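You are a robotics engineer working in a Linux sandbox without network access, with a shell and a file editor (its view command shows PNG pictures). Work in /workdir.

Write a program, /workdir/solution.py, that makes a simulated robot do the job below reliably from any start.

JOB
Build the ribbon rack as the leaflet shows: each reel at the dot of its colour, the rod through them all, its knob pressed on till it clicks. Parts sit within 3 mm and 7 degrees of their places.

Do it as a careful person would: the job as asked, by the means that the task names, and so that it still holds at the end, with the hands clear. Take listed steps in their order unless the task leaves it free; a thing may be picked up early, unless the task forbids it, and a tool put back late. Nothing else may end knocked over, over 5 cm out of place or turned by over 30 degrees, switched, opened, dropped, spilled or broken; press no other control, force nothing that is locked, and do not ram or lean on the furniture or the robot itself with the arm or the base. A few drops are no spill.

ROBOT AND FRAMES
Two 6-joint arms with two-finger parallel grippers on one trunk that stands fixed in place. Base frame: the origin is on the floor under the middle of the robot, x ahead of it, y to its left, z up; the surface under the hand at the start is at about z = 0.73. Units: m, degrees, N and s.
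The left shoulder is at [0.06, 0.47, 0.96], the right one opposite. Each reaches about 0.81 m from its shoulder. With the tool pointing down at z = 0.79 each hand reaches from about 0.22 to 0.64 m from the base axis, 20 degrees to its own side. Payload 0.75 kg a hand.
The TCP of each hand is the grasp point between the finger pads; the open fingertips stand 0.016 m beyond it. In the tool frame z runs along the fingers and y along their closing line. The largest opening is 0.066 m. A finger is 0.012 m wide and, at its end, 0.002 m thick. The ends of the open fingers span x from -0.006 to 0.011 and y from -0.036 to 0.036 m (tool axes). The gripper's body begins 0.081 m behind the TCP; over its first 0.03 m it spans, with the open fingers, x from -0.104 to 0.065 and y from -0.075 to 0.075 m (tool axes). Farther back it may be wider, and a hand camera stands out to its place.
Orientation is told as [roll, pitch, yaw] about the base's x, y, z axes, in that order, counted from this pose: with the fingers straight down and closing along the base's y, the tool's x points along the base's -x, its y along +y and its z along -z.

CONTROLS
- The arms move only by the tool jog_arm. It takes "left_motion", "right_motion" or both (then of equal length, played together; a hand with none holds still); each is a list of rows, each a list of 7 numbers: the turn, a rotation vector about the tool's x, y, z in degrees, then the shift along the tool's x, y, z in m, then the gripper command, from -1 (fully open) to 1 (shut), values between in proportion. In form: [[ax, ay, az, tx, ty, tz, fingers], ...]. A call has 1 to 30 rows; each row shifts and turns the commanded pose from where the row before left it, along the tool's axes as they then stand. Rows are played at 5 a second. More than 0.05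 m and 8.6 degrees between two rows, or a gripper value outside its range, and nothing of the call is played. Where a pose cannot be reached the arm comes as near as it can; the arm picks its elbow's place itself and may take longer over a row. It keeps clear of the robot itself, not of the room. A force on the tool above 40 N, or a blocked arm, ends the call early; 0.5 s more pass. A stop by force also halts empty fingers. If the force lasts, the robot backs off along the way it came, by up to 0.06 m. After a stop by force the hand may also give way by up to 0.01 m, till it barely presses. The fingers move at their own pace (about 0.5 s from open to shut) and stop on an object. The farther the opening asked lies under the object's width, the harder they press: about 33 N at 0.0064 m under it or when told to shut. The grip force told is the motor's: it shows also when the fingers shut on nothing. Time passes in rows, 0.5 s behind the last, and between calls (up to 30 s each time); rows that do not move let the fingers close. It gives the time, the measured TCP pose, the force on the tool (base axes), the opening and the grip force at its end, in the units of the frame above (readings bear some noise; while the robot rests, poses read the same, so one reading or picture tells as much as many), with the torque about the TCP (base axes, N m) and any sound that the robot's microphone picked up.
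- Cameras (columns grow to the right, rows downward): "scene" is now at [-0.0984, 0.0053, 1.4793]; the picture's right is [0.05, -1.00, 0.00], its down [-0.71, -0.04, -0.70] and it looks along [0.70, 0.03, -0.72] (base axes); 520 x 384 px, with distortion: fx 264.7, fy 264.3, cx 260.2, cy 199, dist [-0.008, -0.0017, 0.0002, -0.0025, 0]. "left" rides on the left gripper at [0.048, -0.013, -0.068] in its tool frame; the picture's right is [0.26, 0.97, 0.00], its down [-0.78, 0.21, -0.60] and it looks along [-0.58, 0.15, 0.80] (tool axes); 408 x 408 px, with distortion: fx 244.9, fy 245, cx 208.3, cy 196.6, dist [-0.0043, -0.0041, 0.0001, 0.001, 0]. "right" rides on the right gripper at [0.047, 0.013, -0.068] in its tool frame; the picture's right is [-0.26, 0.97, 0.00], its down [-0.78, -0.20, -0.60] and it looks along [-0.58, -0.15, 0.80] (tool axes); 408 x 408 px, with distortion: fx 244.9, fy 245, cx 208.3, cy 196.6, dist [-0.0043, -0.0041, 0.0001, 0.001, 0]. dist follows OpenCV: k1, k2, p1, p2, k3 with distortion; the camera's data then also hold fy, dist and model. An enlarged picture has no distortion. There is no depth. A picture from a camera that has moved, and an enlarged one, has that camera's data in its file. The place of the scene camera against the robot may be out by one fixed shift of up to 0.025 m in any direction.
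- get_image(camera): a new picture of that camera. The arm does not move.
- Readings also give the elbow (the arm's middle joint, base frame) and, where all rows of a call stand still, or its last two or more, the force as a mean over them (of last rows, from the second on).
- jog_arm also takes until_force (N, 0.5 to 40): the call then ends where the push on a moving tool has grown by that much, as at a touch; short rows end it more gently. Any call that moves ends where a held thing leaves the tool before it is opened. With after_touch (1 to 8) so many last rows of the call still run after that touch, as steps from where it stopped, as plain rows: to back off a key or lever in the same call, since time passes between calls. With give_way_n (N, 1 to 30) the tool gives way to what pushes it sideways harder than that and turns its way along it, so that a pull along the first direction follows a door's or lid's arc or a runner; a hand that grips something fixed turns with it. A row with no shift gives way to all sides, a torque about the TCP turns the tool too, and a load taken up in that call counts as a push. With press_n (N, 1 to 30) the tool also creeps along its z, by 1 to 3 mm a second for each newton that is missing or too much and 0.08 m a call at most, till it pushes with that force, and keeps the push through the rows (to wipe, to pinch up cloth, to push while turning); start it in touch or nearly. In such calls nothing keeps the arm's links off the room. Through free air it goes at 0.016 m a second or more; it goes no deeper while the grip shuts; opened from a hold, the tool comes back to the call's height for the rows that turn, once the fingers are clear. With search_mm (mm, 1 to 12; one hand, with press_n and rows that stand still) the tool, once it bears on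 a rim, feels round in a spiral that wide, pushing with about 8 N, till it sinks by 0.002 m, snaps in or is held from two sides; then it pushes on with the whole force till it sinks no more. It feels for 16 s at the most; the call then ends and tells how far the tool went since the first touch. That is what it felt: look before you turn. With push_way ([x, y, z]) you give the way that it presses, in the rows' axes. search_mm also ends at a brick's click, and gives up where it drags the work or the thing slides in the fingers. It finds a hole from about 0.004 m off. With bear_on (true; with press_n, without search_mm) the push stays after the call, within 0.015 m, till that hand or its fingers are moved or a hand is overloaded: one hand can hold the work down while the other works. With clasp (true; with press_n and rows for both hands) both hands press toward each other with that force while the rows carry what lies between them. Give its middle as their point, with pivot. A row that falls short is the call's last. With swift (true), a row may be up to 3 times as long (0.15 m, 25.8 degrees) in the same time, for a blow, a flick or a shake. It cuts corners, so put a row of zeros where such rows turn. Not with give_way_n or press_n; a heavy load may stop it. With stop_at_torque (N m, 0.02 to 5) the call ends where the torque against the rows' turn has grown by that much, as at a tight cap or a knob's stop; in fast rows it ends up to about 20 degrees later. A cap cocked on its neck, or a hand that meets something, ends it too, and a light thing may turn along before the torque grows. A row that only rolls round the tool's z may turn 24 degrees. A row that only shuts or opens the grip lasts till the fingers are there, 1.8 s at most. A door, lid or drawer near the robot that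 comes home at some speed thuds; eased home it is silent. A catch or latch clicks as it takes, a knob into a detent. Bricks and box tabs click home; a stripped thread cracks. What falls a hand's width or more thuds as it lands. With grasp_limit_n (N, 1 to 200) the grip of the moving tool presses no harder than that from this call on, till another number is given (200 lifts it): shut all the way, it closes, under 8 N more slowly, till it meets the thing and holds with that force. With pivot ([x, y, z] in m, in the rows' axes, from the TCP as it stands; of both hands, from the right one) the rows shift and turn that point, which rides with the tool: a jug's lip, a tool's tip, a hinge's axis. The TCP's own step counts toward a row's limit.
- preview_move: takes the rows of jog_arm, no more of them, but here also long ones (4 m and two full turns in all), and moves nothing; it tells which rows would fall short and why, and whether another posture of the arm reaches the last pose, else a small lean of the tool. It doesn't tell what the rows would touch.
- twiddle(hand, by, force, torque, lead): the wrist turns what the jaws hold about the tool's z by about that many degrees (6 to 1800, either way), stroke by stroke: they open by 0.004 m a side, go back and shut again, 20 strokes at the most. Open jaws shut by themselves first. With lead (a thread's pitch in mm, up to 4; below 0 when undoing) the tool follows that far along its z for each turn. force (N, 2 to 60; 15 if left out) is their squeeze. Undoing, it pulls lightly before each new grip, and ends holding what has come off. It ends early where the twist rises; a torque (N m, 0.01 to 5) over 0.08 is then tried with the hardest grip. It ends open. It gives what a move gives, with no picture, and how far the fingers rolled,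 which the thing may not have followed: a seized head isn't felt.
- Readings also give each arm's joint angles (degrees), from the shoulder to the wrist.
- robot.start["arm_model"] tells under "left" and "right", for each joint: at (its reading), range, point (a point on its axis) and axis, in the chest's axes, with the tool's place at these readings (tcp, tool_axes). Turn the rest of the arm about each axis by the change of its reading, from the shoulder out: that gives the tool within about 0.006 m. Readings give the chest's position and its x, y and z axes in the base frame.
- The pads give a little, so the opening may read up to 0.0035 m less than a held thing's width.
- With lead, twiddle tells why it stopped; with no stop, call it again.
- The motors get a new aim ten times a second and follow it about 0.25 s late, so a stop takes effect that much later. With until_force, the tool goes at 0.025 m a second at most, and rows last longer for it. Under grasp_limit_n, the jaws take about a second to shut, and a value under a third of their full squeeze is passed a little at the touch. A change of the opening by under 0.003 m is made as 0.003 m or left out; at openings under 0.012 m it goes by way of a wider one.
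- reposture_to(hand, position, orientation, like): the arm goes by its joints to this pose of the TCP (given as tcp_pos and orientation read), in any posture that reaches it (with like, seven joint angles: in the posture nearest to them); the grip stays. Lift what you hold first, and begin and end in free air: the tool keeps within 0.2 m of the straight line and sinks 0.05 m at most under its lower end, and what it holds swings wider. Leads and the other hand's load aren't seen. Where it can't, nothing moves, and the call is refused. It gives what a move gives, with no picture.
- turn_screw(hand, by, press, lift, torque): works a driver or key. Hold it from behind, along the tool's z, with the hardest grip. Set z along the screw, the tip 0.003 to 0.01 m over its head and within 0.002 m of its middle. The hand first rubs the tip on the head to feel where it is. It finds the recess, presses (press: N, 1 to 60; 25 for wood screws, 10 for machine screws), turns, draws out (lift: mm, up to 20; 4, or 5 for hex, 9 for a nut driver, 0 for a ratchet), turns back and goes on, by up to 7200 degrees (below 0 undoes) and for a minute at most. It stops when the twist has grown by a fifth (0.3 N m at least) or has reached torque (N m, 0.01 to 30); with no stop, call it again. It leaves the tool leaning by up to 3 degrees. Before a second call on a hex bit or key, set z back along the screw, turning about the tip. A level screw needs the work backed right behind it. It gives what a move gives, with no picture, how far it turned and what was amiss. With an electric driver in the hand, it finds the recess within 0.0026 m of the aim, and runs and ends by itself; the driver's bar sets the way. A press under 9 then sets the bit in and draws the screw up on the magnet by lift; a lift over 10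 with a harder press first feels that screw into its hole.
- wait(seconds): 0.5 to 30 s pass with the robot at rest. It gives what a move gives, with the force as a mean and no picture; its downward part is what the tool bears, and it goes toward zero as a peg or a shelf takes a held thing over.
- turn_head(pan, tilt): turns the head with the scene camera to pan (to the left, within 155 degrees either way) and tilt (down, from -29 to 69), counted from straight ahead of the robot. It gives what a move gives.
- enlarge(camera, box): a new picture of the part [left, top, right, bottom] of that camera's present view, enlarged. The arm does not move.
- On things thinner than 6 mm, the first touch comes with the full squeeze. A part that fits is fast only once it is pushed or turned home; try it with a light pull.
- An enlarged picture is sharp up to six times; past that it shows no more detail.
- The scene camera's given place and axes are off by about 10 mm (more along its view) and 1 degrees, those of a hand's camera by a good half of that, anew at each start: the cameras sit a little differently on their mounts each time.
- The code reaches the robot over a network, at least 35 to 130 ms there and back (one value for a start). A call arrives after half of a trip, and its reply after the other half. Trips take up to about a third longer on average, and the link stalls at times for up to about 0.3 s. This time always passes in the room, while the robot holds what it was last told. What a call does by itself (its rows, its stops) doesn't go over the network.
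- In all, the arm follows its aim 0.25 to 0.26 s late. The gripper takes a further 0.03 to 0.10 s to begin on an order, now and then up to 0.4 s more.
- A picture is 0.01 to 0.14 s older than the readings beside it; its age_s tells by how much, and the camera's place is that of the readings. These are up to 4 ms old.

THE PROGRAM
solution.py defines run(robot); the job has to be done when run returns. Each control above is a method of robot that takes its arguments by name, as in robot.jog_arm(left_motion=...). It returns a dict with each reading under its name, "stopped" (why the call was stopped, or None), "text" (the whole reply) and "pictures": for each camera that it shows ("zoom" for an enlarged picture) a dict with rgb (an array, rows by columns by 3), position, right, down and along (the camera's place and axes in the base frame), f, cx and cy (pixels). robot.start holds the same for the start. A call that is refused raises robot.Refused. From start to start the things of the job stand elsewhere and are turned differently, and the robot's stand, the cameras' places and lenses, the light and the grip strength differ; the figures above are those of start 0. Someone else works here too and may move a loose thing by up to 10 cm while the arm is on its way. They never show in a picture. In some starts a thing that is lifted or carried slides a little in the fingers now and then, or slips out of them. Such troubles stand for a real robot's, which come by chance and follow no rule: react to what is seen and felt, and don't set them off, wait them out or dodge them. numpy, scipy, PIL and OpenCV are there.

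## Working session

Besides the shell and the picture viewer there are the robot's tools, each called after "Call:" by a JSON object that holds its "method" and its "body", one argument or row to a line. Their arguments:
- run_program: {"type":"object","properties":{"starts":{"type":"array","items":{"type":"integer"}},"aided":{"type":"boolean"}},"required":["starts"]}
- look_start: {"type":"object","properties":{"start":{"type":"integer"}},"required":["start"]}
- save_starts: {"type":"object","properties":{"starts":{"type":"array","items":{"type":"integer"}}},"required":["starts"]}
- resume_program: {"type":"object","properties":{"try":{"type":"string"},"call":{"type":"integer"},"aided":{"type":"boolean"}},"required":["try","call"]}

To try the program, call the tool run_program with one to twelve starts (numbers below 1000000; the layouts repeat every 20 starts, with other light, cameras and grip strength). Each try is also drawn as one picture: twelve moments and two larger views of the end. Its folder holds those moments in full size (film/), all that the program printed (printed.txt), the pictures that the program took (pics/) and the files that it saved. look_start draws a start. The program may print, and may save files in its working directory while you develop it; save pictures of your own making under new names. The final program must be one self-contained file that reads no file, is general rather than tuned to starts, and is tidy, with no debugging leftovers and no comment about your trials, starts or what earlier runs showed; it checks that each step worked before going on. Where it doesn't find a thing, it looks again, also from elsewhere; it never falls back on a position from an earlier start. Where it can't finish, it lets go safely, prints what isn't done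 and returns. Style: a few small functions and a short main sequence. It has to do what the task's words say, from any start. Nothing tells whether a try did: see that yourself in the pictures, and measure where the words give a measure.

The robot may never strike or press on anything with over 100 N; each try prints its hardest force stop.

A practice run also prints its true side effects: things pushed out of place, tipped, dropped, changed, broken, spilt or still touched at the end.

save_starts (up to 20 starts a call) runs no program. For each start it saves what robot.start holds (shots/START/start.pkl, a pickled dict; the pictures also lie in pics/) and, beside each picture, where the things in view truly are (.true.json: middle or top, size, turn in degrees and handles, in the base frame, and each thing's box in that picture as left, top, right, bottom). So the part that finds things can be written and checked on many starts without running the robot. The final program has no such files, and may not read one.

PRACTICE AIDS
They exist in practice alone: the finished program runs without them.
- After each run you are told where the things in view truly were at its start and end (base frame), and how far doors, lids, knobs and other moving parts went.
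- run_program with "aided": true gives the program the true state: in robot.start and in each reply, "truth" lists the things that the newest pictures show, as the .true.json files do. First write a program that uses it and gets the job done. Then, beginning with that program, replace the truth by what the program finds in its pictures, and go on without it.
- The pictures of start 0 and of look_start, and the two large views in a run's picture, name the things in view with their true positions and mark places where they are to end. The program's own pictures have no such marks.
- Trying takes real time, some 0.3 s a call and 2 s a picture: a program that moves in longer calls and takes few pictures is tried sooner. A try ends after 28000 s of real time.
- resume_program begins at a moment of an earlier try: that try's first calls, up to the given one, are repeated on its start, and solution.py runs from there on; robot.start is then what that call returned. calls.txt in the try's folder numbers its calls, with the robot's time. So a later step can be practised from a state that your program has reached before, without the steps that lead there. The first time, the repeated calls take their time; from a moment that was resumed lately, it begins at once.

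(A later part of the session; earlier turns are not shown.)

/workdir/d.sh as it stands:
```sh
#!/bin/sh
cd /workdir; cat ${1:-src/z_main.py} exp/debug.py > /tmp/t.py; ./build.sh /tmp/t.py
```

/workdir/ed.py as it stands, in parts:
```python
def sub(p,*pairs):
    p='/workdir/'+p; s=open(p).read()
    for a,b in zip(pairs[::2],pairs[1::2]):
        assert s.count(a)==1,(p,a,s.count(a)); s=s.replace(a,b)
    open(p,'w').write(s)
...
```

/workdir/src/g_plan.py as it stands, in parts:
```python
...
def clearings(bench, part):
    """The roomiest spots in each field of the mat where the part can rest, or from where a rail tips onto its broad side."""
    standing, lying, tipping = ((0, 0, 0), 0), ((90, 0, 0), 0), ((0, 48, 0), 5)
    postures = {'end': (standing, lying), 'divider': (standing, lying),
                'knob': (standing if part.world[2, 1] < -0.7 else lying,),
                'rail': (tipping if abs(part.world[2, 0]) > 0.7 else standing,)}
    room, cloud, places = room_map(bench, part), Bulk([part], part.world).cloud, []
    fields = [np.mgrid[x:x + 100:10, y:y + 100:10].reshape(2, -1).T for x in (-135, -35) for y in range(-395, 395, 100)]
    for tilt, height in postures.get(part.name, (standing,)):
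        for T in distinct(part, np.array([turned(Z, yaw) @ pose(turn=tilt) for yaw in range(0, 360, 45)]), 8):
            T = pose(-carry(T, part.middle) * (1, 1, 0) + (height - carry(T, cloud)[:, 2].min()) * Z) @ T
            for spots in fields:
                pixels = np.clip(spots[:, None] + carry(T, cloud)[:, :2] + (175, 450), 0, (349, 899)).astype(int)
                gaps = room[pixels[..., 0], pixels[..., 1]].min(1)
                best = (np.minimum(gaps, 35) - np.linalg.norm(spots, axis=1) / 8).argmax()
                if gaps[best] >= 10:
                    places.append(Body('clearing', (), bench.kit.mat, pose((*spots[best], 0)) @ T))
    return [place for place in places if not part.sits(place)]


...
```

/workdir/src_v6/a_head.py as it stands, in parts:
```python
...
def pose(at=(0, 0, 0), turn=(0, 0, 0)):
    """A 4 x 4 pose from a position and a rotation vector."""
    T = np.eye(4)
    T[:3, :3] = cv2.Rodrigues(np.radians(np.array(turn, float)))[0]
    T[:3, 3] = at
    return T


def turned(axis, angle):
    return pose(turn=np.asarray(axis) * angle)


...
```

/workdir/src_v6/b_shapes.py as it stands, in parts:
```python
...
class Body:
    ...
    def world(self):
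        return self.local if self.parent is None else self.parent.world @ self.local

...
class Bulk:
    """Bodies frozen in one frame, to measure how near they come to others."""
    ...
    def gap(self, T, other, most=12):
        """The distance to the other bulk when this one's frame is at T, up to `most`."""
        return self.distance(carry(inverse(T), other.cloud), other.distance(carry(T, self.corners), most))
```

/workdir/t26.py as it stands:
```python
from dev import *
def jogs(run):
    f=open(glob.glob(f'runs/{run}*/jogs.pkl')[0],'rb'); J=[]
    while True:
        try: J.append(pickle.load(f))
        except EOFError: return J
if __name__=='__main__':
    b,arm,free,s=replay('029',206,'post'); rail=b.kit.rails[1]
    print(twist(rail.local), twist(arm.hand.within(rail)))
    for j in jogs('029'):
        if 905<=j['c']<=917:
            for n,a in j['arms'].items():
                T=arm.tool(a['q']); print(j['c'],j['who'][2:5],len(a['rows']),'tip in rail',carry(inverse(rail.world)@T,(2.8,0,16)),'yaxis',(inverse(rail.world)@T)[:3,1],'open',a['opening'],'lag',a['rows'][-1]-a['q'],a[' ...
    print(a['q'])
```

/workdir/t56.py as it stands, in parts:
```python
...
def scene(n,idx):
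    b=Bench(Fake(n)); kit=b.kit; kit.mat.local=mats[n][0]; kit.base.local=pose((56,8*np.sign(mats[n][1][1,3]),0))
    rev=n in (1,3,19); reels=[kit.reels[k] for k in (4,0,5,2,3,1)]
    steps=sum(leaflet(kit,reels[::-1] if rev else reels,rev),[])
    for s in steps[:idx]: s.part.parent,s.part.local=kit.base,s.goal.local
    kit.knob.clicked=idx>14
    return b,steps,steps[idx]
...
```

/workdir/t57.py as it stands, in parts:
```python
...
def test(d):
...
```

View /workdir/pics/f58a.png

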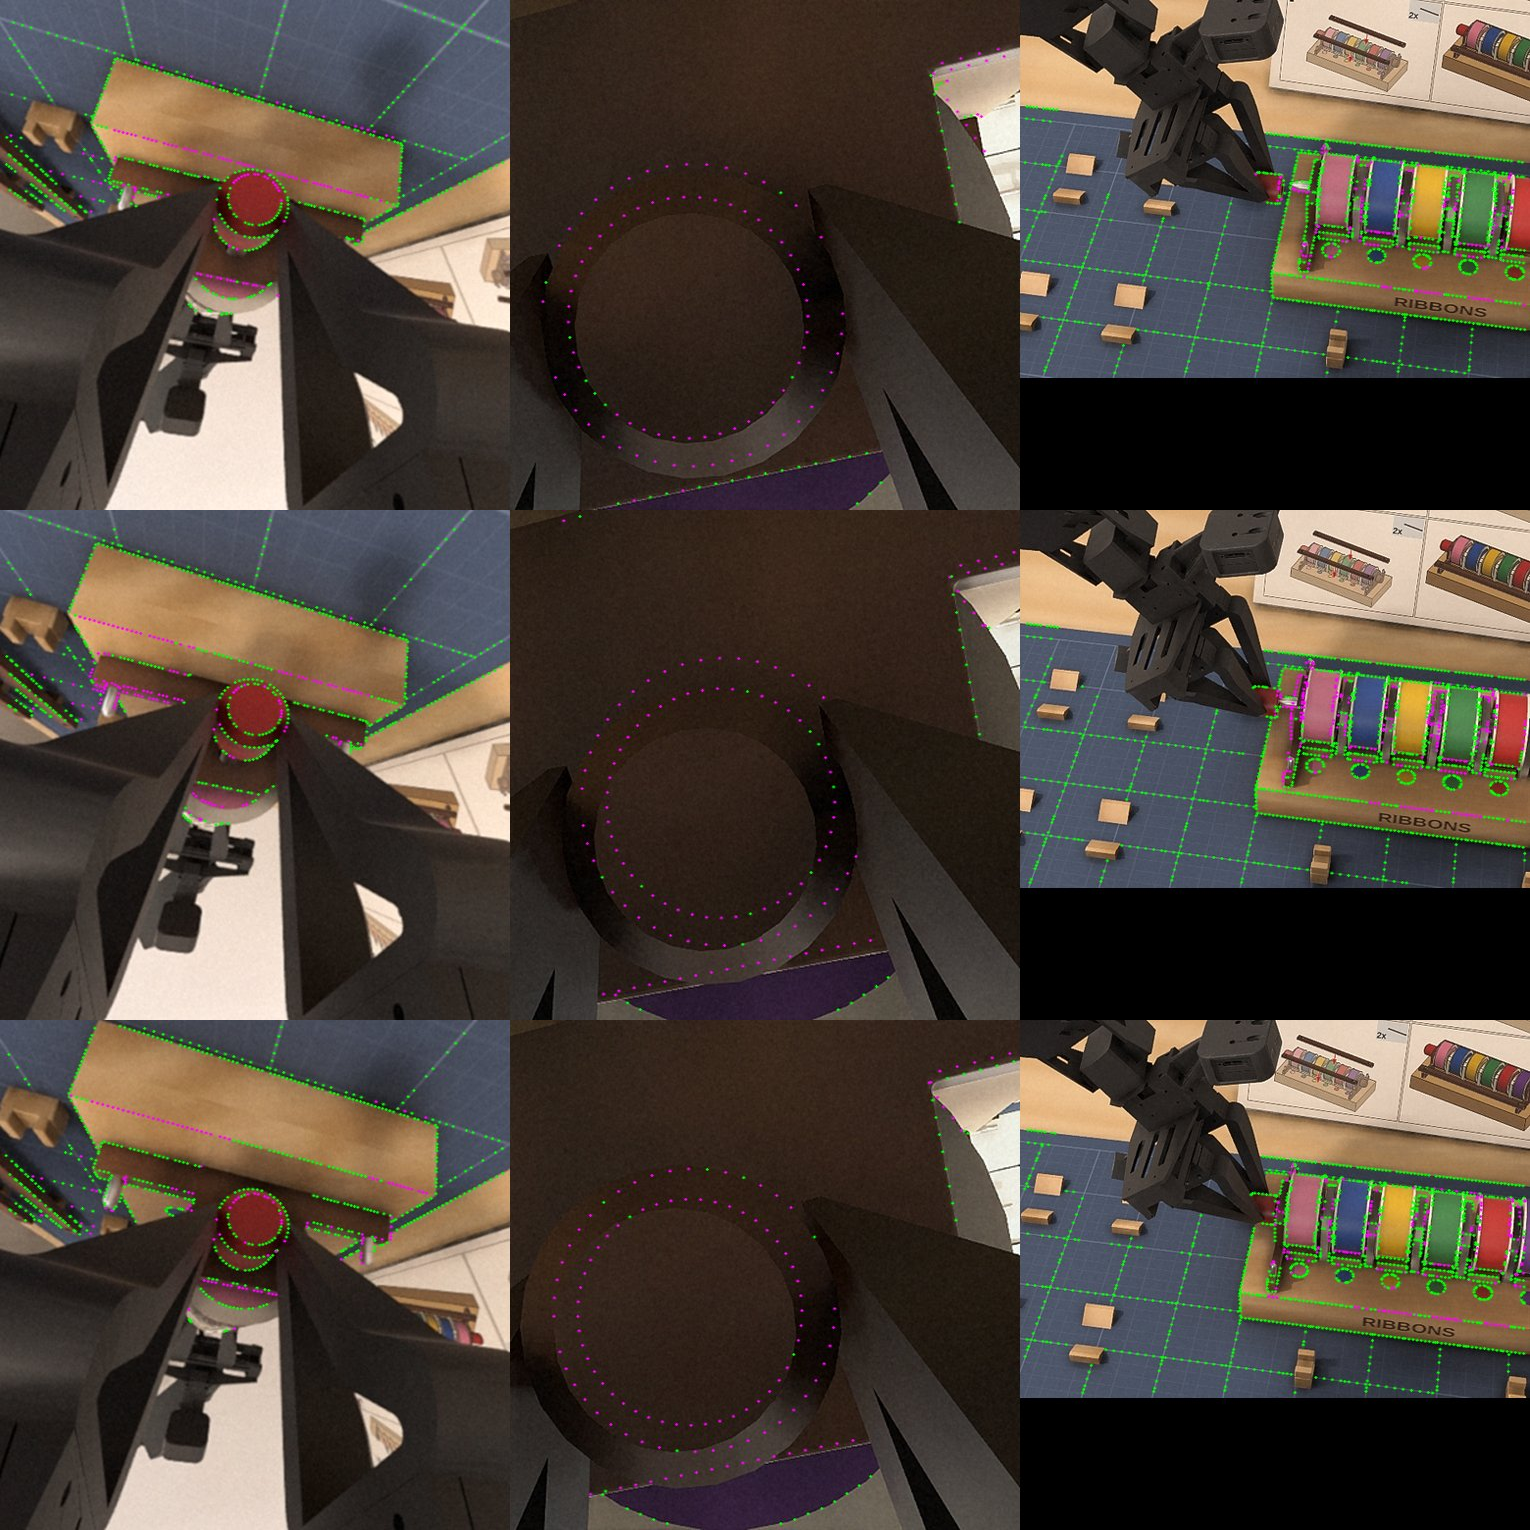

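View /workdir/pics/f58b.png

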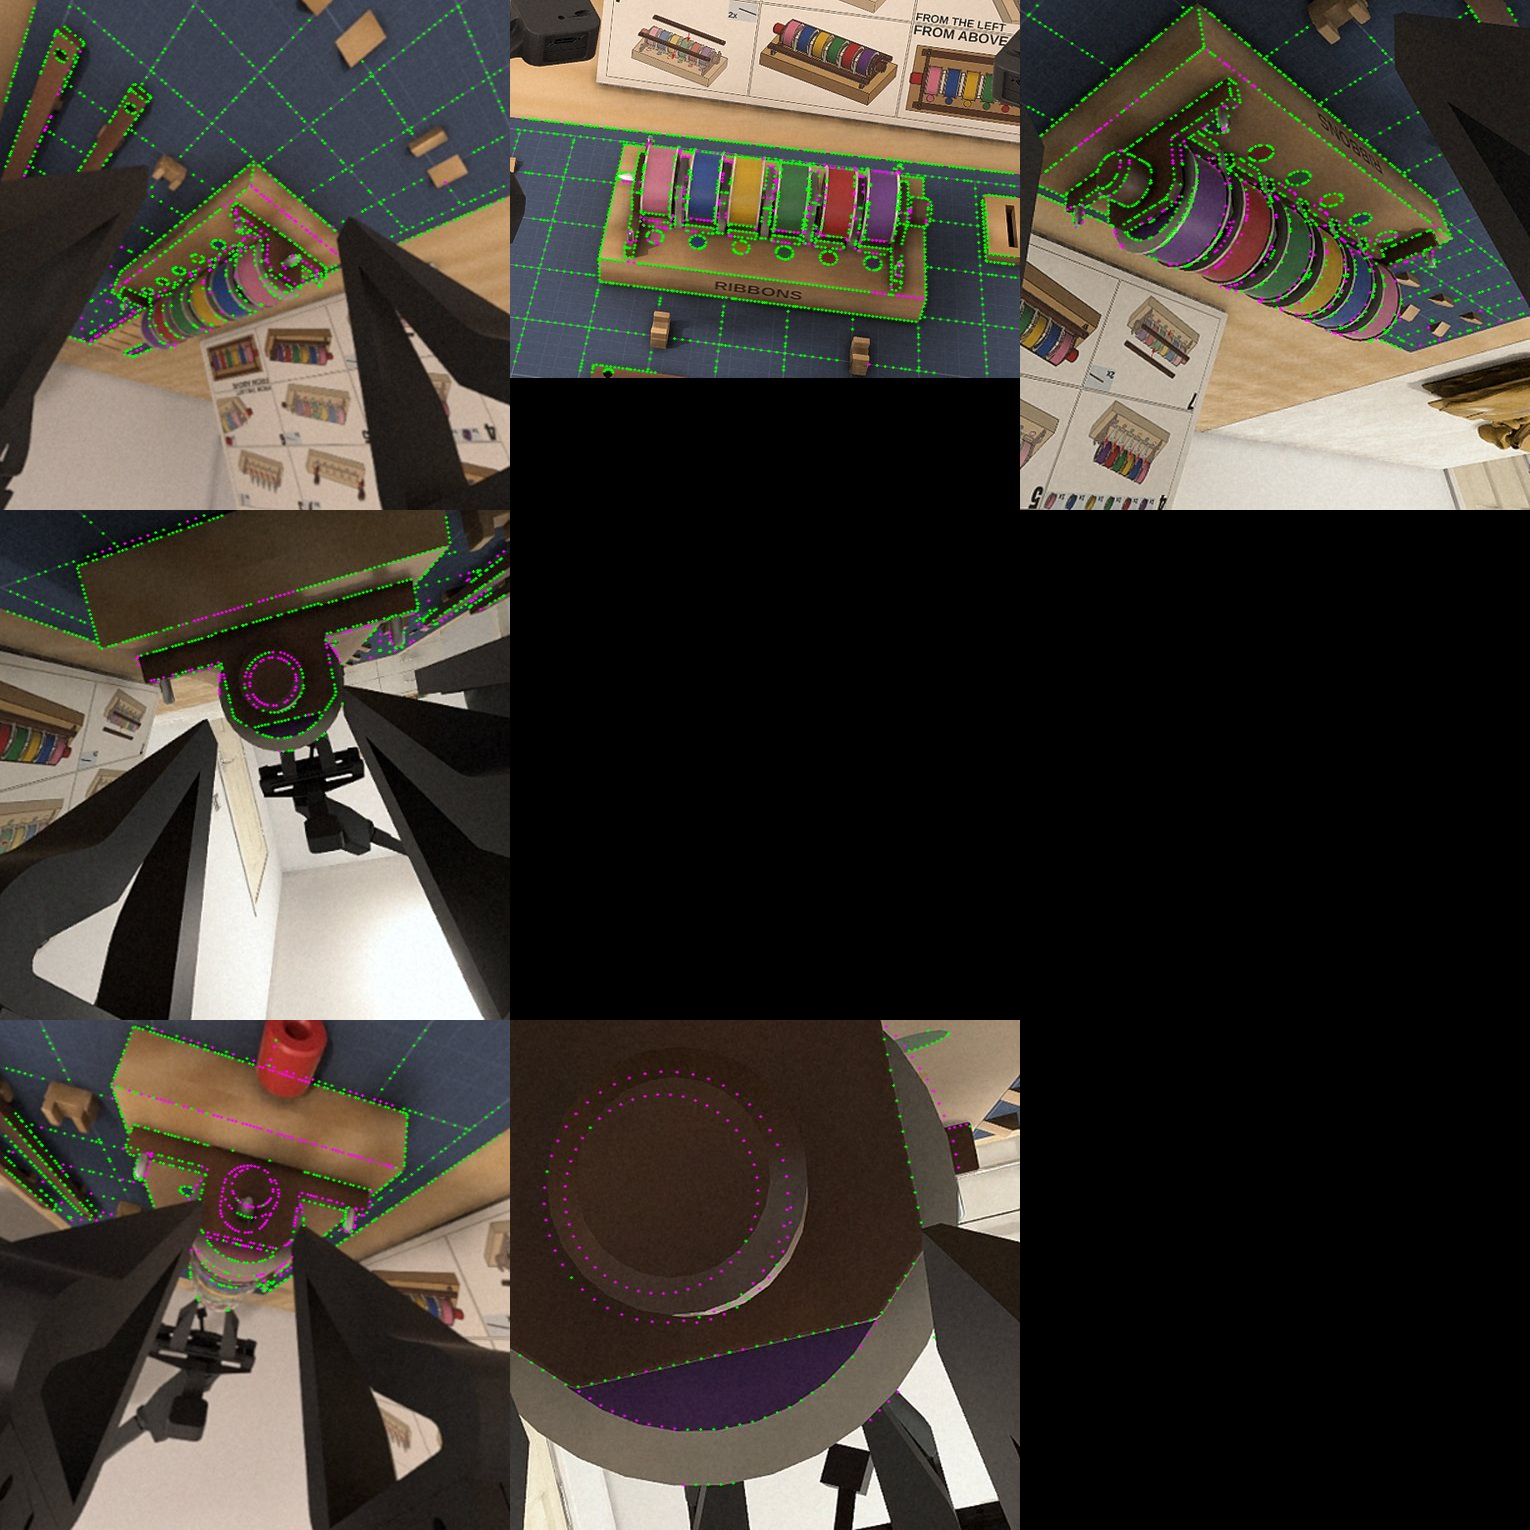

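```bash
cd /workdir && cat t54.py; python3 t54.py 046_start58 746 792 2>&1 | cut -c1-230 | head -70
```

```text
from t26 import *
run,n,c0,c1=sys.argv[1],*map(int,sys.argv[2:5])
b,arm,free,s=replay(run,n,'post'); base=b.kit.base
print('errors',arm.errors, 'base',twist(base.world))
for j in jogs(run):
    if c0<=j['c']<=c1:
        for nm,a in j['arms'].items():
            ar=b.left if nm=='left' else b.right
            T=inverse(base.world)@ar.tool(a['q']); print(j['c'],nm[0],j['who'][2:4],len(a['rows']),'tip',carry(T,(2.8,0,16)).round(1),'z',T[:3,2].round(2),'x',T[:3,0].round(2),'open %.1f'%a['opening'],'q',a['q'].round(1),'lag',(a['rows'][-1]-a['q']).round(1),a['force'])
Traceback (most recent call last):
  File "/workdir/t54.py", line 2, in <module>
    run,n,c0,c1=sys.argv[1],*map(int,sys.argv[2:5])
    ^^^^^^^^^^^
ValueError: not enough values to unpack (expected 4, got 3)
```

```bash
cd /workdir && ./d.sh; python3 t54.py 046_start58 167 729 792 2>&1 | grep " l " | cut -c1-240 | sed 's/ z \[.*open/ open/' | head -70
```

```text
729 l ['glide', 'lift'] 6 tip [-177.3  212.1   26. ] open 20.8 q [  28.8   22.9  136.8   89.3   35.3 -147.3] lag [ 0.  -0.6  0.3 -0.3  0.1  0.6] [1.7, -0.2, -2.1]
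730 l ['glide', 'lift'] 4 tip [-177.3  211.7   55.6] open 20.8 q [  28.8   16.6  137.2   81.2   35.4 -137.3] lag [-0.1 -0.6  0.3 -0.5  0.1  0.4] [0.3, -1.1, -2.4]
731 l ['travel', 'attempt'] 10 tip [ -1.9 157.7  73.2] open 20.8 q [  24.5   36.7   91.3   48.7   49.3 -100.6] lag [-0.2  0.1 -0.2  0.2 -0.4  0.3] [-1.8, 1.2, 0.3]
747 l ['glide', 'slip_on_knob'] 4 tip [ -1.1 139.6  54.1] open 20.8 q [  26.6   40.1   89.2   49.9   47.  -100.3] lag [ 0.2  0.3 -0.2  0.4 -0.1 -0.8] [-1.1, 1.3, 0.8]
751 l ['glide', 'settle'] 3 tip [ -1.4 134.6  55.6] open 20.8 q [ 27.3  40.1  88.6  49.2  46.8 -99.2] lag [ 0.1 -1.  -0.4  0.1  0.1 -0.2] [0.1, 0.5, -1.3]
752 l ['glide', 'settle'] 2 tip [ -1.1 134.6  58.4] open 20.8 q [ 27.1  39.9  88.5  49.4  47.2 -99.4] lag [-0.3 -0.7 -0.3  0.2 -0.2 -0.3] [1.3, -0.7, -1.7]
753 l ['glide', 'settle'] 2 tip [  1.6 134.6  60.5] open 20.8 q [ 27.1  39.6  88.6  49.7  46.6 -99.9] lag [-0.2 -0.5  0.1 -0.1  0.2  0.2] [3.1, -2.0, -0.9]
754 l ['glide', 'settle'] 2 tip [  0.1 134.9  58.8] open 20.8 q [ 27.1  39.7  88.7  49.6  46.8 -99.9] lag [-0.   0.8 -0.3 -0.3  0.2  0.5] [-0.4, 0.2, 0.5]
755 l ['glide', 'slip_on_knob'] 10 tip [  2.9 129.6  53.6] open 20.8 q [ 27.7  41.   87.1  48.8  46.5 -97.9] lag [ 1.5  0.7 -1.3 -0.1 -0.1  1. ] [-4.2, 6.5, 2.0]
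761 l ['glide', 'back_off'] 9 tip [ -2.1 153.9  55. ] open 20.8 q [  25.    39.    91.1   50.3   47.6 -102.5] lag [-0.6 -1.   0.4 -0.2  0.1 -0.4] [3.0, -2.1, -2.0]
762 l ['travel', 'attempt'] 3 tip [ -0.8 154.5  77.2] open 20.8 q [  24.8   36.4   91.1   48.9   49.1 -101.1] lag [-0.4 -0.8  0.2 -0.4  0.1  0.9] [2.8, -1.0, -1.0]
777 l ['glide', 'slip_on_knob'] 5 tip [  1.4 139.1  60.3] open 20.8 q [  26.6   39.5   88.8   49.3   47.2 -100.2] lag [ 0.2  1.  -0.2  0.5 -0.1 -0.4] [-1.9, 1.3, 1.3]
781 l ['glide', 'settle'] 2 tip [ -0.6 134.8  57.4] open 20.8 q [  27.1   39.9   88.6   49.5   46.8 -100.1] lag [ 0.3  0.7 -0.5  0.1 -0.   0.5] [-2.5, 1.8, 1.2]
782 l ['glide', 'settle'] 2 tip [  0.5 133.6  59.4] open 20.8 q [ 27.1  40.   88.1  49.3  47.2 -99.6] lag [ 0.3  0.4 -0.   0.3 -0.2 -0.1] [-2.6, 1.2, 0.0]
783 l ['glide', 'settle'] 2 tip [ -0.7 134.2  58. ] open 20.8 q [ 27.2  39.9  88.5  49.6  47.  -99.7] lag [ 0.3 -0.1  0.4  0.1 -0.2 -0.3] [0.7, -0.4, -0.2]
784 l ['glide', 'settle'] 2 tip [ -0.4 134.7  57.5] open 20.8 q [ 27.2  39.9  88.6  49.4  46.8 -99.7] lag [ 0.2 -0.4  0.1  0.1  0.1 -0.2] [0.8, -1.1, -1.3]
785 l ['glide', 'settle'] 2 tip [ -0.6 133.6  58.5] open 20.8 q [  27.2   39.9   88.6   49.9   47.  -100.2] lag [-0.1 -0.5 -0.5 -0.2  0.1  0.3] [1.5, 0.1, -0.2]
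786 l ['glide', 'settle'] 2 tip [  0.4 134.6  58.3] open 20.8 q [ 27.1  39.9  88.6  49.6  46.8 -99.9] lag [-0.2 -0.7 -0.5 -0.2  0.   0.3] [0.1, 0.6, -0.6]
787 l ['glide', 'slip_on_knob'] 10 tip [ -0.9 117.9  56.8] open 20.8 q [ 29.   41.   86.7  49.2  45.9 -97.6] lag [ 0.2  0.8 -0.9 -0.4  0.5  0.5] [-2.3, 1.3, 0.9]
791 l ['attempt', '<genexpr>'] 5 tip [ -2.2 113.8  58.3] open 20.8 q [ 29.4  41.   86.4  49.5  46.  -96.9] lag [ 4.1  0.6 -0.7  1.6  0.2 -0.4] [0.4, 12.6, 2.4]
792 l ['attempt', '<genexpr>'] 5 tip [ -1.8 115.1  57.4] open 20.8 q [ 29.3  41.2  85.9  48.5  46.5 -96.9] lag [-0.   0.5  0.1  0.5 -0.5 -0.4] [-1.5, 1.7, 1.0]
```

```bash
cd /workdir && for d in runs/046_* runs/040_*; do echo "== $d"; sed -n '/^plan.*knob/,/^plan.*rail/p' $d/log.txt | grep "slip_on\|press_\|both\|^put\|^!!\| put " | sed 's/| hand [^|]*//; s/| grasp [^|]*//; s/| base [^m]*//' | cut -c1-150 | head -14; done 2>&1 | head -150
```

```text
== runs/046_start121
  s177 c766 put l 0.99 | knob 0.1/0.3 (0.98 106) 
put c766 1360s [('knob', array([-0.3, -0.0, -0.2,  0.2,  0.0,  0.1]))] base [49.7  3.9 -2.0]
  s185 c797 put l 0.86 | knob 1.4/0.5 (0.88 114) 
put c797 1424s [('knob', array([ 1.3, -0.1, -0.8,  0.4, -0.6,  0.3]))] base [49.5  3.7 -2.0]
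  s193 c830 slip_on_knob r 0.83 miss [ 2.0 20.7  1.6 -1.2 -0.1  0.2]
  s194 c835 slip_on_knob r 0.83 miss [-1.2  4.1  0.8 -0.0  0.2 -0.2]
   both c836 [-2.0, 17.0, 1.7] [-2.5, -17.9, 1.7] snap None
   both c837 [-2.8, 2.9, 1.4] [-2.4, -2.8, 2.0] None None
  s195 c843 put r 0.76 | knob 1.0/0.2 (1.00 52) 
put c843 1593s [('knob', array([-1.0,  1.1,  0.2, -0.3, -0.4, -0.2]))] base [49.9  3.2 -2.1]
== runs/046_start44
  s178 c805 slip_on_knob l 0.90 miss [-0.9 24.7 -4.0  0.1  0.6  0.4]
  s179 c815 slip_on_knob l 0.88 miss [-0.2  2.6 -0.2  0.2  0.2 -0.0]
   both c816 [-0.8, 15.4, 2.1] [0.8, -15.2, -0.2] None None
   both c817 [-1.2, 1.4, 2.2] [0.9, 0.0, 0.4] None None
  s180 c823 put l 0.85 | knob 0.5/0.2 (0.96 46) 
put c823 1709s [('knob', array([ 0.4,  1.1, -0.1,  0.1,  0.0, -0.1]))] base [52.6 11.3 -2.5]
  s181 c826 press_home r 0.83 
  s182 c832 press_home l 0.87 
   both c839 [-0.1, 17.1, 0.7] [-0.8, -17.6, 0.4] None None
   both c840 [-1.0, 0.0, 0.6] [-0.3, -1.1, 0.7] None None
  s183 c846 press_home r 0.83 
  s184 c856 press_home l 0.88 
   both c862 [-0.9, 1.7, -0.1] [-0.7, -0.5, -0.3] snap stopped in row 5 (left hand): the arm was blocked (hand on something outside); the commanded po
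   both c863 [-2.1, 0.3, 1.1] [-0.9, -0.9, 0.8] None None
== runs/046_start45
  s168 c712 slip_on_knob l 0.85 miss [-0.7 24.1 -1.4 -0.1  0.4 -0.2]
  s169 c722 slip_on_knob l 0.84 miss [-0.0  3.2 -0.1 -0.1 -0.0  0.0]
   both c723 [-1.8, 16.9, 0.6] [-1.0, -15.5, 2.3] None None
   both c724 [-1.6, 3.2, 1.1] [-2.4, -2.0, 2.0] None None
  s170 c730 put l 0.82 | knob 0.8/0.2 (1.00 43) 
put c730 1391s [('knob', array([ 0.2,  1.4, -0.1, -0.1,  0.2,  0.3]))] base [66.2 19.4 -1.5]
  s171 c733 press_home r 0.83 
  s172 c743 press_home l 0.86 
   both c747 [-0.9, 19.4, 1.3] [-0.8, -19.7, 0.7] None None
   both c748 [-1.3, 0.8, 0.6] [-1.7, -1.5, 0.0] None None
  s173 c754 press_home r 0.82 
  s174 c760 press_home l 0.86 
   both c764 [-0.7, 1.5, 0.0] [-0.5, -0.8, 0.0] snap stopped in row 5 (right hand): the arm was blocked (hand on something outside); the commanded pos
   both c765 [-0.9, 1.9, 0.8] [-1.0, -0.7, 1.0] None None
== runs/046_start46
  s182 c804 slip_on_knob l 0.88 miss [-2.0 23.0 -1.2 -0.1  0.4  0.2]
  s183 c809 slip_on_knob l 0.87 miss [ 1.3  1.6  0.5 -0.0  0.1 -0.0]
   both c810 [0.4, 16.0, 0.9] [-0.3, -15.3, 3.2] None None
   both c811 [-2.2, 1.3, 0.7] [0.9, -0.4, 2.7] None None
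  s184 c817 put l 0.87 | knob 0.7/0.1 (1.00 45) 
put c817 1624s [('knob', array([ 1.1,  1.4, -0.2,  0.1,  0.0, -0.2]))] base [ 50.1 -11.2  -0.1]
  s185 c820 press_home r 0.86 
  s186 c830 press_home l 0.89 
   both c835 [1.6, 19.8, 1.6] [-1.0, -20.3, 1.6] None None
   both c836 [-1.7, 1.5, 0.2] [-0.2, -0.8, 0.2] None None
  s187 c842 press_home r 0.84 
  s188 c851 press_home l 0.89 
   both c857 [0.7, 0.1, 0.4] [-0.6, 0.2, -0.2] snap stopped in row 5 (left hand): the arm was blocked (hand on something outside); the commanded pose 
   both c858 [-1.7, 1.6, 0.6] [-2.0, -0.9, 1.5] None None
== runs/046_start47
  s170 c731 slip_on_knob l 0.85 miss [ 1.6 23.2 -2.8 -0.2 -0.0 -0.0]
  s171 c741 slip_on_knob l 0.85 miss [-0.1  4.4 -0.2  0.3  0.1 -0.1]
   both c742 [-1.9, 17.0, 1.7] [-1.5, -15.6, 2.0] None None
   both c743 [-2.2, 3.6, 1.1] [-2.3, -2.0, 2.7] None None
  s172 c749 put l 0.77 | knob 0.7/0.4 (1.00 46) 
put c749 1354s [('knob', array([-0.3,  3.3, -0.1, -0.1,  0.1,  0.2]))] base [54.8 -0.4  0.2]
  s173 c753 press_home r 0.82 
  s174 c758 press_home l 0.85 
   both c763 [-0.4, 19.3, 0.4] [-0.1, -19.9, 1.4] None None
   both c764 [-2.0, 2.3, 0.9] [-1.7, -1.5, 0.8] None None
  s175 c770 press_home r 0.83 
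  s176 c775 press_home l 0.85 
   both c783 [-1.3, 1.1, 0.3] [-0.3, -0.3, -0.5] snap stopped in row 5 (left hand): the arm was blocked (hand on something outside); the commanded pos
   both c784 [0.0, 0.6, 0.9] [-0.2, -0.9, 0.2] None None
== runs/046_start50
  s169 c732 slip_on_knob l 0.86 miss [-1.2 23.4 -2.4 -0.2  0.4 -0.1]
  s170 c737 slip_on_knob l 0.83 miss [0.0 2.5 0.0 0.4 0.2 0.2]
   both c738 [-0.2, 16.2, 1.8] [-1.6, -15.7, 1.4] snap None
   both c739 [-1.0, 1.5, 1.0] [-2.9, -1.9, 1.9] None None
  s171 c745 put l 0.84 | knob 0.7/0.2 (1.00 47) 
put c745 1432s [('knob', array([0.3, 2.0, 0.4, 0.0, 0.1, 0.2]))] base [56.5 16.5  0.3]
== runs/046_start54
  s170 c755 slip_on_knob l 0.85 miss [-0.5 23.1 -3.3 -0.1  0.2 -0.0]
  s171 c765 slip_on_knob l 0.83 miss [ 1.3  2.7 -0.0  0.4 -0.0 -0.0]
   both c766 [-1.9, 16.3, 1.1] [-1.0, -16.3, 2.5] None None
   both c767 [-2.8, 2.1, 2.6] [0.1, -1.1, 1.8] None None
  s172 c773 put l 0.77 | knob 0.8/0.4 (1.00 47) 
put c773 1424s [('knob', array([ 1.0,  2.9,  0.2,  0.1, -0.0,  0.2]))] base [50.9 16.3 -0.3]
  s173 c776 press_home r 0.82 
  s174 c786 press_home l 0.82 
   both c794 [2.8, 18.3, -0.2] [-1.8, -20.3, 0.4] snap None
   both c795 [-1.6, 2.3, 1.2] [1.0, -0.1, 0.2] None None
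press_home c799 1493s ok base [  0.9 120.2  59.0  -0.3  -0.0   0.3]
== runs/046_start56
  s169 c760 slip_on_knob l 0.85 miss [-1.2 22.5 -1.7 -0.1  0.4  0.1]
  s170 c767 slip_on_knob l 0.85 miss [ 0.9  4.1  0.1  0.2 -0.3  0.1]
   both c768 [-2.8, 16.9, 2.2] [0.6, -16.0, 0.2] None None
   both c769 [-2.0, 2.9, 0.9] [0.1, -1.7, 1.3] None None
  s171 c775 put l 0.76 | knob 1.1/0.2 (1.00 46) 
put c775 1393s [('knob', array([ 0.8,  3.4,  0.2, -0.1, -0.3,  0.2]))] base [55.0  0.0  0.2]
  s172 c778 press_home r 0.84 
  s173 c787 press_home l 0.84 
   both c793 [0.0, 19.4, 0.8] [2.6, -19.0, -0.2] None None
   both c794 [-2.4, 2.6, -0.4] [-0.7, -2.2, -0.4] None None
  s174 c800 press_home r 0.81 
  s175 c805 press_home l 0.83 
   both c814 [-1.2, 0.9, 1.1] [-1.3, -1.2, -0.2] None stopped in row 5 (right hand): the arm was blocked (hand on something outside); the commanded po
   both c815 [-2.3, 2.2, 0.5] [0.1, 0.0, 0.6] None None
== runs/046_start57
  s181 c784 slip_on_knob l 0.89 miss [-0.7 25.2 -2.8  0.1  0.4 -0.1]
  s182 c791 slip_on_knob l 0.90 miss [ 0.5  3.6 -0.2  0.3 -0.1 -0.2]
   both c792 [-1.1, 16.4, 2.3] [-1.6, -16.6, 2.3] snap None
   both c793 [-1.6, 1.7, 2.1] [-2.5, -3.1, 1.4] None None
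  s183 c799 put l 0.87 | knob 0.3/0.1 (0.90 49) 
put c799 1521s [('knob', array([ 1.2,  1.8,  0.3, -0.0, -0.0, -0.1]))] base [55.3 -0.0  0.1]
== runs/046_start58
  s167 c750 slip_on_knob l 0.87 miss [-0.9 22.8 -3.3  0.0  0.5  0.1]
  s168 c758 slip_on_knob l 0.80 miss [ 2.7 13.2 -3.7  0.4  0.3  0.7]
  s172 c780 slip_on_knob l 0.87 miss [ 1.5 22.9  2.8  0.1 -0.2 -0.1]
  s173 c790 slip_on_knob l 0.87 miss [-1.0  2.0 -0.6  0.2 -0.2  0.2]
   both c791 [0.4, 12.6, 2.4] [2.4, -7.9, -1.6] None None
   both c792 [-1.5, 1.7, 1.0] [1.3, 1.3, -1.2] None None
  s174 c798 put l 0.72 | knob 0.6/0.1 (0.00 46) 
!! put c798 1505s Missing knob
!! plan c835 1826s Stuck no hand can bring the knob to its place
!! plan c835 1834s Stuck no hand can bring the knob to its place
!! plan c835 1840s Stuck no hand can bring the knob to its place
!! plan c835 1845s Stuck no hand can bring the knob to its place
!! work c835 1845s Stuck no hand can bring the knob to its place
== runs/046_start62
  s165 c703 slip_on_knob l 0.89 miss [-1.2 24.0 -1.9  0.0  0.5  0.1]
  s166 c713 slip_on_knob l 0.88 miss [ 0.6  3.8 -0.2  0.4  0.1  0.3]
   both c714 [-3.5, 17.8, 4.7] [-1.1, -17.6, 2.8] snap None
   both c715 [-3.7, 2.4, 3.5] [-1.6, -4.2, 1.9] None None
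  s167 c721 put l 0.89 | knob 0.7/0.3 (1.00 43) 
put c721 1412s [('knob', array([ 1.3,  1.2,  0.2, -0.1, -0.1,  0.1]))] base [54.7  0.6  0.2]
== runs/046_start79
  s200 c861 put l 0.88 | knob 0.1/0.3 (0.97 91) 
put c861 1612s [('knob', array([ 0.9,  0.0, -0.7,  0.1,  0.5, -0.1]))] base [53.2 17.8  3.3]
  s208 c897 slip_on_knob r 0.89 miss [ 0.3 21.0  1.3 -1.4 -0.4  0.5]
  s209 c907 slip_on_knob r 0.84 miss [-1.9  4.3  1.3  0.1 -0.3 -0.5]
   both c908 [-3.4, 16.5, 3.7] [-1.9, -17.3, 1.2] snap None
   both c909 [-2.3, 3.2, 3.9] [-1.5, -2.5, 2.3] None None
  s210 c915 put r 0.75 | knob 0.6/0.1 (1.00 53) 
put c915 1802s [('knob', array([-0.4,  1.1,  0.1, -0.0, -0.1, -0.2]))] base [53.5 17.4  3.2]
== runs/040_start40
  s176 c741 press_on_knob l 0.88 miss [-0.7 24.6 -3.1  0.1  0.4 -0.3]
  s177 c751 press_on_knob l 0.86 miss [ 1.2  3.3  0.1  0.3  0.1 -0.1]
   both c752 [-2.1, 15.8, 2.7] [0.8, -13.8, -1.0] None None
   both c753 [-2.7, 2.1, 2.2] [-0.8, -2.6, 0.4] None None
   both c754 [-2.2, 21.0, 2.0] [1.1, -20.3, 1.3] None None
   both c755 [-3.0, 1.9, 1.1] [-0.8, -1.9, 1.8] None None
   both c756 [-0.2, -0.1, 0.7] [-2.2, -0.3, 0.8] None stopped in row 5 (left hand): the arm was blocked; the commanded pose is now the measured one
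```

```bash
cd /workdir && cat t60.py; echo ------; cat t57.py; echo -----; cat t56.py | head -60; cat ed.py
```

```text
import sys
exec(open('/workdir/dev.py').read().replace('/workdir/src/','/workdir/'+sys.argv[1]+'/'))
mats=pickle.load(open('mats.pkl','rb'))
for n in (1,3,19):
    b=Bench(Fake(n)); kit=b.kit; kit.mat.local=mats[n][0]; kit.base.local=pose((56,8*np.sign(mats[n][1][1,3]),0))
    reels=[kit.reels[k] for k in (4,0,5,2,3,1)]
    steps=sum(leaflet(kit,reels[::-1],True),[])
    for s in steps[:14]: s.part.parent,s.part.local=kit.base,s.goal.local
    step=steps[14]; part=step.part; out=[]
    for _ in range(4):
        w=plan(b,part,step.goal,step.stops); out.append('%s%.1f t%d %s'%(w.arm.name[0],w.cost,np.degrees(np.arccos(-w.grip.pose[2,2])),w.place.local[:3,3].round()))
        part.parent,part.local=w.place.parent,w.place.local
        if part.sits(step.goal): break
    print(n,out)
------
"""plans for drops.pkl"""
from t56 import *
import time
def setup(d):
    b,steps,step=scene(d['n'],d['idx']); part=step.part; kit=b.kit
    part.parent,part.local=kit.mat,d['local']
    if (np.abs(carry(part.within(kit.base), part.middle)[:2]) < (62, 125)).all(): part.ride_on(kit.base)
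    return b,steps,step
def test(d):
    b,steps,step=setup(d); part=step.part; kit=b.kit; t=time.time(); R=part.within(kit.base)
    legs='%d n%d #%d %s at %s up %s: '%(d['seed'],d['n'],d['idx'],part.name,carry(R,part.middle).round(0),R[2,:3].round(1))
    for _ in range(6):
        if part.sits(step.goal): break
        stops=[p for p in step.stops if not any(q.sits(p,8,180) for q in kit.parts if q is not part)]
        try: w=plan(b,part,step.goal,stops)
        except Stuck: legs+='XXXX'; break
        legs+='%.0f%s a%d>%s | '%(w.cost,w.arm.name[0],w.grip.across,w.place.parent.name[0])
        part.parent,part.local=w.place.parent,w.place.local
    return legs+'%.0fs'%(time.time()-t)
if __name__=='__main__':
    D=pickle.load(open('drops.pkl','rb'))
    if len(sys.argv)>1: D=[D[int(a)] for a in sys.argv[1:]]
    with Pool(2) as p:
        for o in p.imap(test,D): print(o.replace('. ',' ').replace('.]',']'),flush=True)
-----
"""crude physics: parts dropped over the rack -> drops.pkl"""
from dev import *
from multiprocessing import Pool
mats=pickle.load(open('mats.pkl','rb'))
def scene(n,idx):
    b=Bench(Fake(n)); kit=b.kit; kit.mat.local=mats[n][0]; kit.base.local=pose((56,8*np.sign(mats[n][1][1,3]),0))
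    rev=n in (1,3,19); reels=[kit.reels[k] for k in (4,0,5,2,3,1)]
    steps=sum(leaflet(kit,reels[::-1] if rev else reels,rev),[])
    for s in steps[:idx]: s.part.parent,s.part.local=kit.base,s.goal.local
    kit.knob.clicked=idx>14
    return b,steps,steps[idx]
def one(seed):
    rng=np.random.default_rng(seed); n=int(rng.integers(20)); idx=int(rng.choice([0,1,2,3,4,5,6,0,2,4,7,8,9,10,11,12,7,10,13,14,15,16]))
    b,steps,step=scene(n,idx); part=step.part; kit=b.kit
    bulk,others=Bulk([part],part.world),b.surroundings(part)
    keep=np.linalg.norm(others.cloud-step.goal.world[:3,3],axis=1)<260; others.cloud=others.cloud[keep]
    share=rng.choice([0,0,rng.uniform(0,.7)]); G=step.goal.world.copy()
    if idx==13: G=G@pose((0,-rng.uniform(0,250),0))
    if idx==14: G=G@pose((0,30,0))
    G[:2,3]+=share*(part.world[:2,3]-G[:2,3])+rng.normal(size=2)*(14,8)
    T=raised(G,75)@pose(part.middle,rng.normal(size=3)*(25,10,12) if part.size<150 else rng.normal(size=3)*(4,20,4))@pose(-part.middle)
    while bulk.gap(T,others,6)>1: T=raised(T,-max(.7,bulk.gap(T,others,6)*.9))
    e=lambda T:carry(T,part.middle)[2]+4*max(0,-bulk.gap(T,others,1))
    E=e(T); good=np.zeros(6)
    for k in range(2200):
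        sc=2.0*(1-k/2400)*rng.choice([1,.4,.15]); d=rng.normal(size=6)*sc*np.r_[.7,.7,1,np.full(3,100/part.size)]*(rng.random(6)<.6)+good*(k%2)
        c=carry(T,part.middle); N=pose(c+d[:3],d[3:])@pose(-c)@T; En=e(N)+.08*np.linalg.norm(d[:2])
        if En<E: T,E,good=N,e(N),.7*good+.5*d
        else: good*=.93
    return dict(seed=seed,n=n,idx=idx,local=inverse(kit.mat.world)@T)
if __name__=='__main__':
    with Pool(2) as p: D=p.map(one,range(int(sys.argv[1])),1)
    pickle.dump(D,open('drops.pkl','wb'))
def sub(p,*pairs):
    p='/workdir/'+p; s=open(p).read()
    for a,b in zip(pairs[::2],pairs[1::2]):
        assert s.count(a)==1,(p,a,s.count(a)); s=s.replace(a,b)
    open(p,'w').write(s)
def swap(p,start,end,new):
    p='/workdir/'+p; s=open(p).read(); i=s.index(start); j=s.index(end,i+1) if end else len(s)
    open(p,'w').write(s[:i]+new+s[j:])
```

```bash
cd /workdir && rm -rf src_v7 && cp -r src src_v7 && python3 - <<'E'
from ed import *
sub('src/g_plan.py',"""    postures = {'end': (standing, lying), 'divider': (standing, lying),
                'knob': (standing if part.world[2, 1] < -0.7 else lying,),
""","""    postures = {'end': (standing, lying), 'divider': (standing, lying), 'knob': (standing, lying),
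""")
E
cat > t61.py <<'E'
"""knob lying round the base's end"""
from t57 import *
def cases():
    rng=np.random.default_rng(1); out=[]
    for k in range(int(sys.argv[1])):
        n=int(rng.choice([0,4,18,1,3])); b,steps,step=scene(n,14); kit=b.kit; part=step.part; s=-1 if n in(1,3,19) else 1
        kind=k%6; R=turned(Z,rng.uniform(0,360) if kind!=3 else rng.choice([0,180])+rng.normal()*8)@turned(X,(0,0,0,0,90,-90)[kind])
        at=np.array([rng.normal()*25,s*(125+rng.choice([0,0,10,40])),11.0])
        bulk,others=Bulk([part],part.world),Bulk([kit.base,kit.holders]+kit.rails)
        while bulk.gap(kit.base.world@pose(at)@R,others,3)<0.2: at[1]+=s*.5
        out.append(dict(seed=k,n=n,idx=14,local=kit.base.local@pose(at)@R))
    return out
def test2(d): return test(d)+' mouth %s'%(-d['local'][:3,1]).round(1)
if __name__=='__main__':
    with Pool(2) as p:
        for o in p.imap(test2,cases()): print(o.replace('. ',' ').replace('.]',']'),flush=True)
E
export OMP_NUM_THREADS=1; python3 t60.py src_v7; python3 t60.py src; timeout 500 python3 t61.py 30
```

```text
1 ['l14.0 t40 [ 25. 345.  11.]', 'l8.1 t54 [-35.  -5.  11.]', 'r3.1 t54 [  -0. -116.   59.]']
3 ['l9.4 t45 [-45. 145.  11.]', 'r3.4 t45 [  -0. -116.   59.]']
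19 ['l10.9 t45 [-45.  -5.  11.]', 'r4.9 t54 [  -0. -116.   59.]']
1 ['l9.4 t40 [-45.   5.  11.]', 'r3.0 t40 [  -0. -116.   59.]']
3 ['r9.4 t29 [  15. -305.   11.]', 'r2.4 t40 [  -0. -116.   59.]']
19 ['l10.9 t45 [-45.  -5.  11.]', 'r4.9 t54 [  -0. -116.   59.]']
0 n18 #14 knob at [  8 139  11] up [0 0 1]: 3l a22>b | 0s mouth [-0.3 -1  -0 ]
1 n3 #14 knob at [  11 -418   11] up [ 0 -0  1]: 4r a22>b | 0s mouth [ 0.9  0.4 -0 ]
2 n4 #14 knob at [  9 165  11] up [ 0 -0  1]: 8l a22>m | 3l a22>b | 27s mouth [ 0.5  0.8 -0 ]
3 n0 #14 knob at [ 14 165  11] up [-0  0  1]: 3l a22>b | 0s mouth [ 0 -1 -0]
4 n4 #14 knob at [-12 136  11] up [-0  1  0]: 3l a22>b | 0s mouth [-0 -0 -1]
5 n18 #14 knob at [ -7 165  11] up [ 0 -1  0]: 8l a22>m | 3l a22>b | 32s mouth [ 0 -0  1]
6 n4 #14 knob at [  0 137  11] up [ 0 -0  1]: 6l a22>b | 74s mouth [ 1   0.1 -0 ]
7 n4 #14 knob at [ 25 137  11] up [ 0 -0  1]: 8l a22>m | 3l a22>b | 32s mouth [ 0.1  1  -0 ]
8 n3 #14 knob at [  -4 -165   11] up [-0  0  1]: 6r a22>b | 0s mouth [-1   0.2 -0 ]
9 n4 #14 knob at [ 53 137  11] up [ 0 -0  1]: 8l a22>m | 3l a22>b | 26s mouth [-0  1 -0]
10 n18 #14 knob at [ 51 136  11] up [-0  1  0]: 3l a22>b | 0s mouth [-0 -0 -1]
11 n1 #14 knob at [ -13 -165   11] up [ 0 -1  0]: 9r a22>m | 3r a22>b | 21s mouth [ 0 -0  1]
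12 n3 #14 knob at [   3 -139   11] up [0 0 1]: 8r a22>m | 2r a22>b | 16s mouth [ 0.4 -0.9 -0 ]
13 n1 #14 knob at [  -2 -165   11] up [-0 -0  1]: 3r a22>b | 0s mouth [-0.6  0.8 -0 ]
14 n4 #14 knob at [  2 165  11] up [-0 -0  1]: 8l a22>m | 3l a22>b | 19s mouth [-0.1  1  -0 ]
15 n3 #14 knob at [  15 -137   11] up [-0 -0  1]: 3r a22>b | 0s mouth [ 0.1  1  -0 ]
16 n1 #14 knob at [ -20 -137   11] up [-0  1  0]: 3r a22>b | 1s mouth [-0 -0 -1]
17 n3 #14 knob at [  22 -136   11] up [ 0 -1  0]: 9r a22>m | 3r a22>b | 19s mouth [ 0 -0  1]
18 n3 #14 knob at [  -1 -139   11] up [-0  0  1]: 8r a22>m | 2r a22>b | 51s mouth [-0.8 -0.6 -0 ]
19 n18 #14 knob at [  1 165  11] up [ 0 -0  1]: 4l a22>b | 0s mouth [ 1   0.2 -0 ]
20 n1 #14 knob at [ -28 -165   11] up [-0 -0  1]: 5r a22>b | 0s mouth [-1   0.2 -0 ]
21 n4 #14 knob at [ 19 136  11] up [-0  0  1]: 3l a22>b | 0s mouth [ 0 -1 -0]
22 n3 #14 knob at [  31 -415   11] up [0 1 0]: 3r a22>b | 0s mouth [ 0 -0 -1]
23 n4 #14 knob at [ 19 165  11] up [ 0 -1  0]: 8l a22>m | 3l a22>b | 26s mouth [0 0 1]
24 n3 #14 knob at [  -9 -140   11] up [-0 -0  1]: 8r a22>b | 26s mouth [-0.9  0.5 -0 ]
25 n3 #14 knob at [ -11 -165   11] up [-0  0  1]: 9r a22>m | 2r a22>b | 15s mouth [-0.7 -0.8 -0 ]
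26 n4 #14 knob at [-41 136  11] up [-0  0  1]: 6l a22>b | 65s mouth [-1  -0.1 -0 ]
27 n3 #14 knob at [  17 -137   11] up [-0 -0  1]: 3r a22>b | 0s mouth [-0.1  1  -0 ]
28 n0 #14 knob at [ 11 137  11] up [0 1 0]: 4l a22>b | 0s mouth [ 0  0 -1]
29 n1 #14 knob at [   6 -137   11] up [ 0 -1  0]: 9r a22>m | 3r a22>b | 21s mouth [ 0 -0  1]
```

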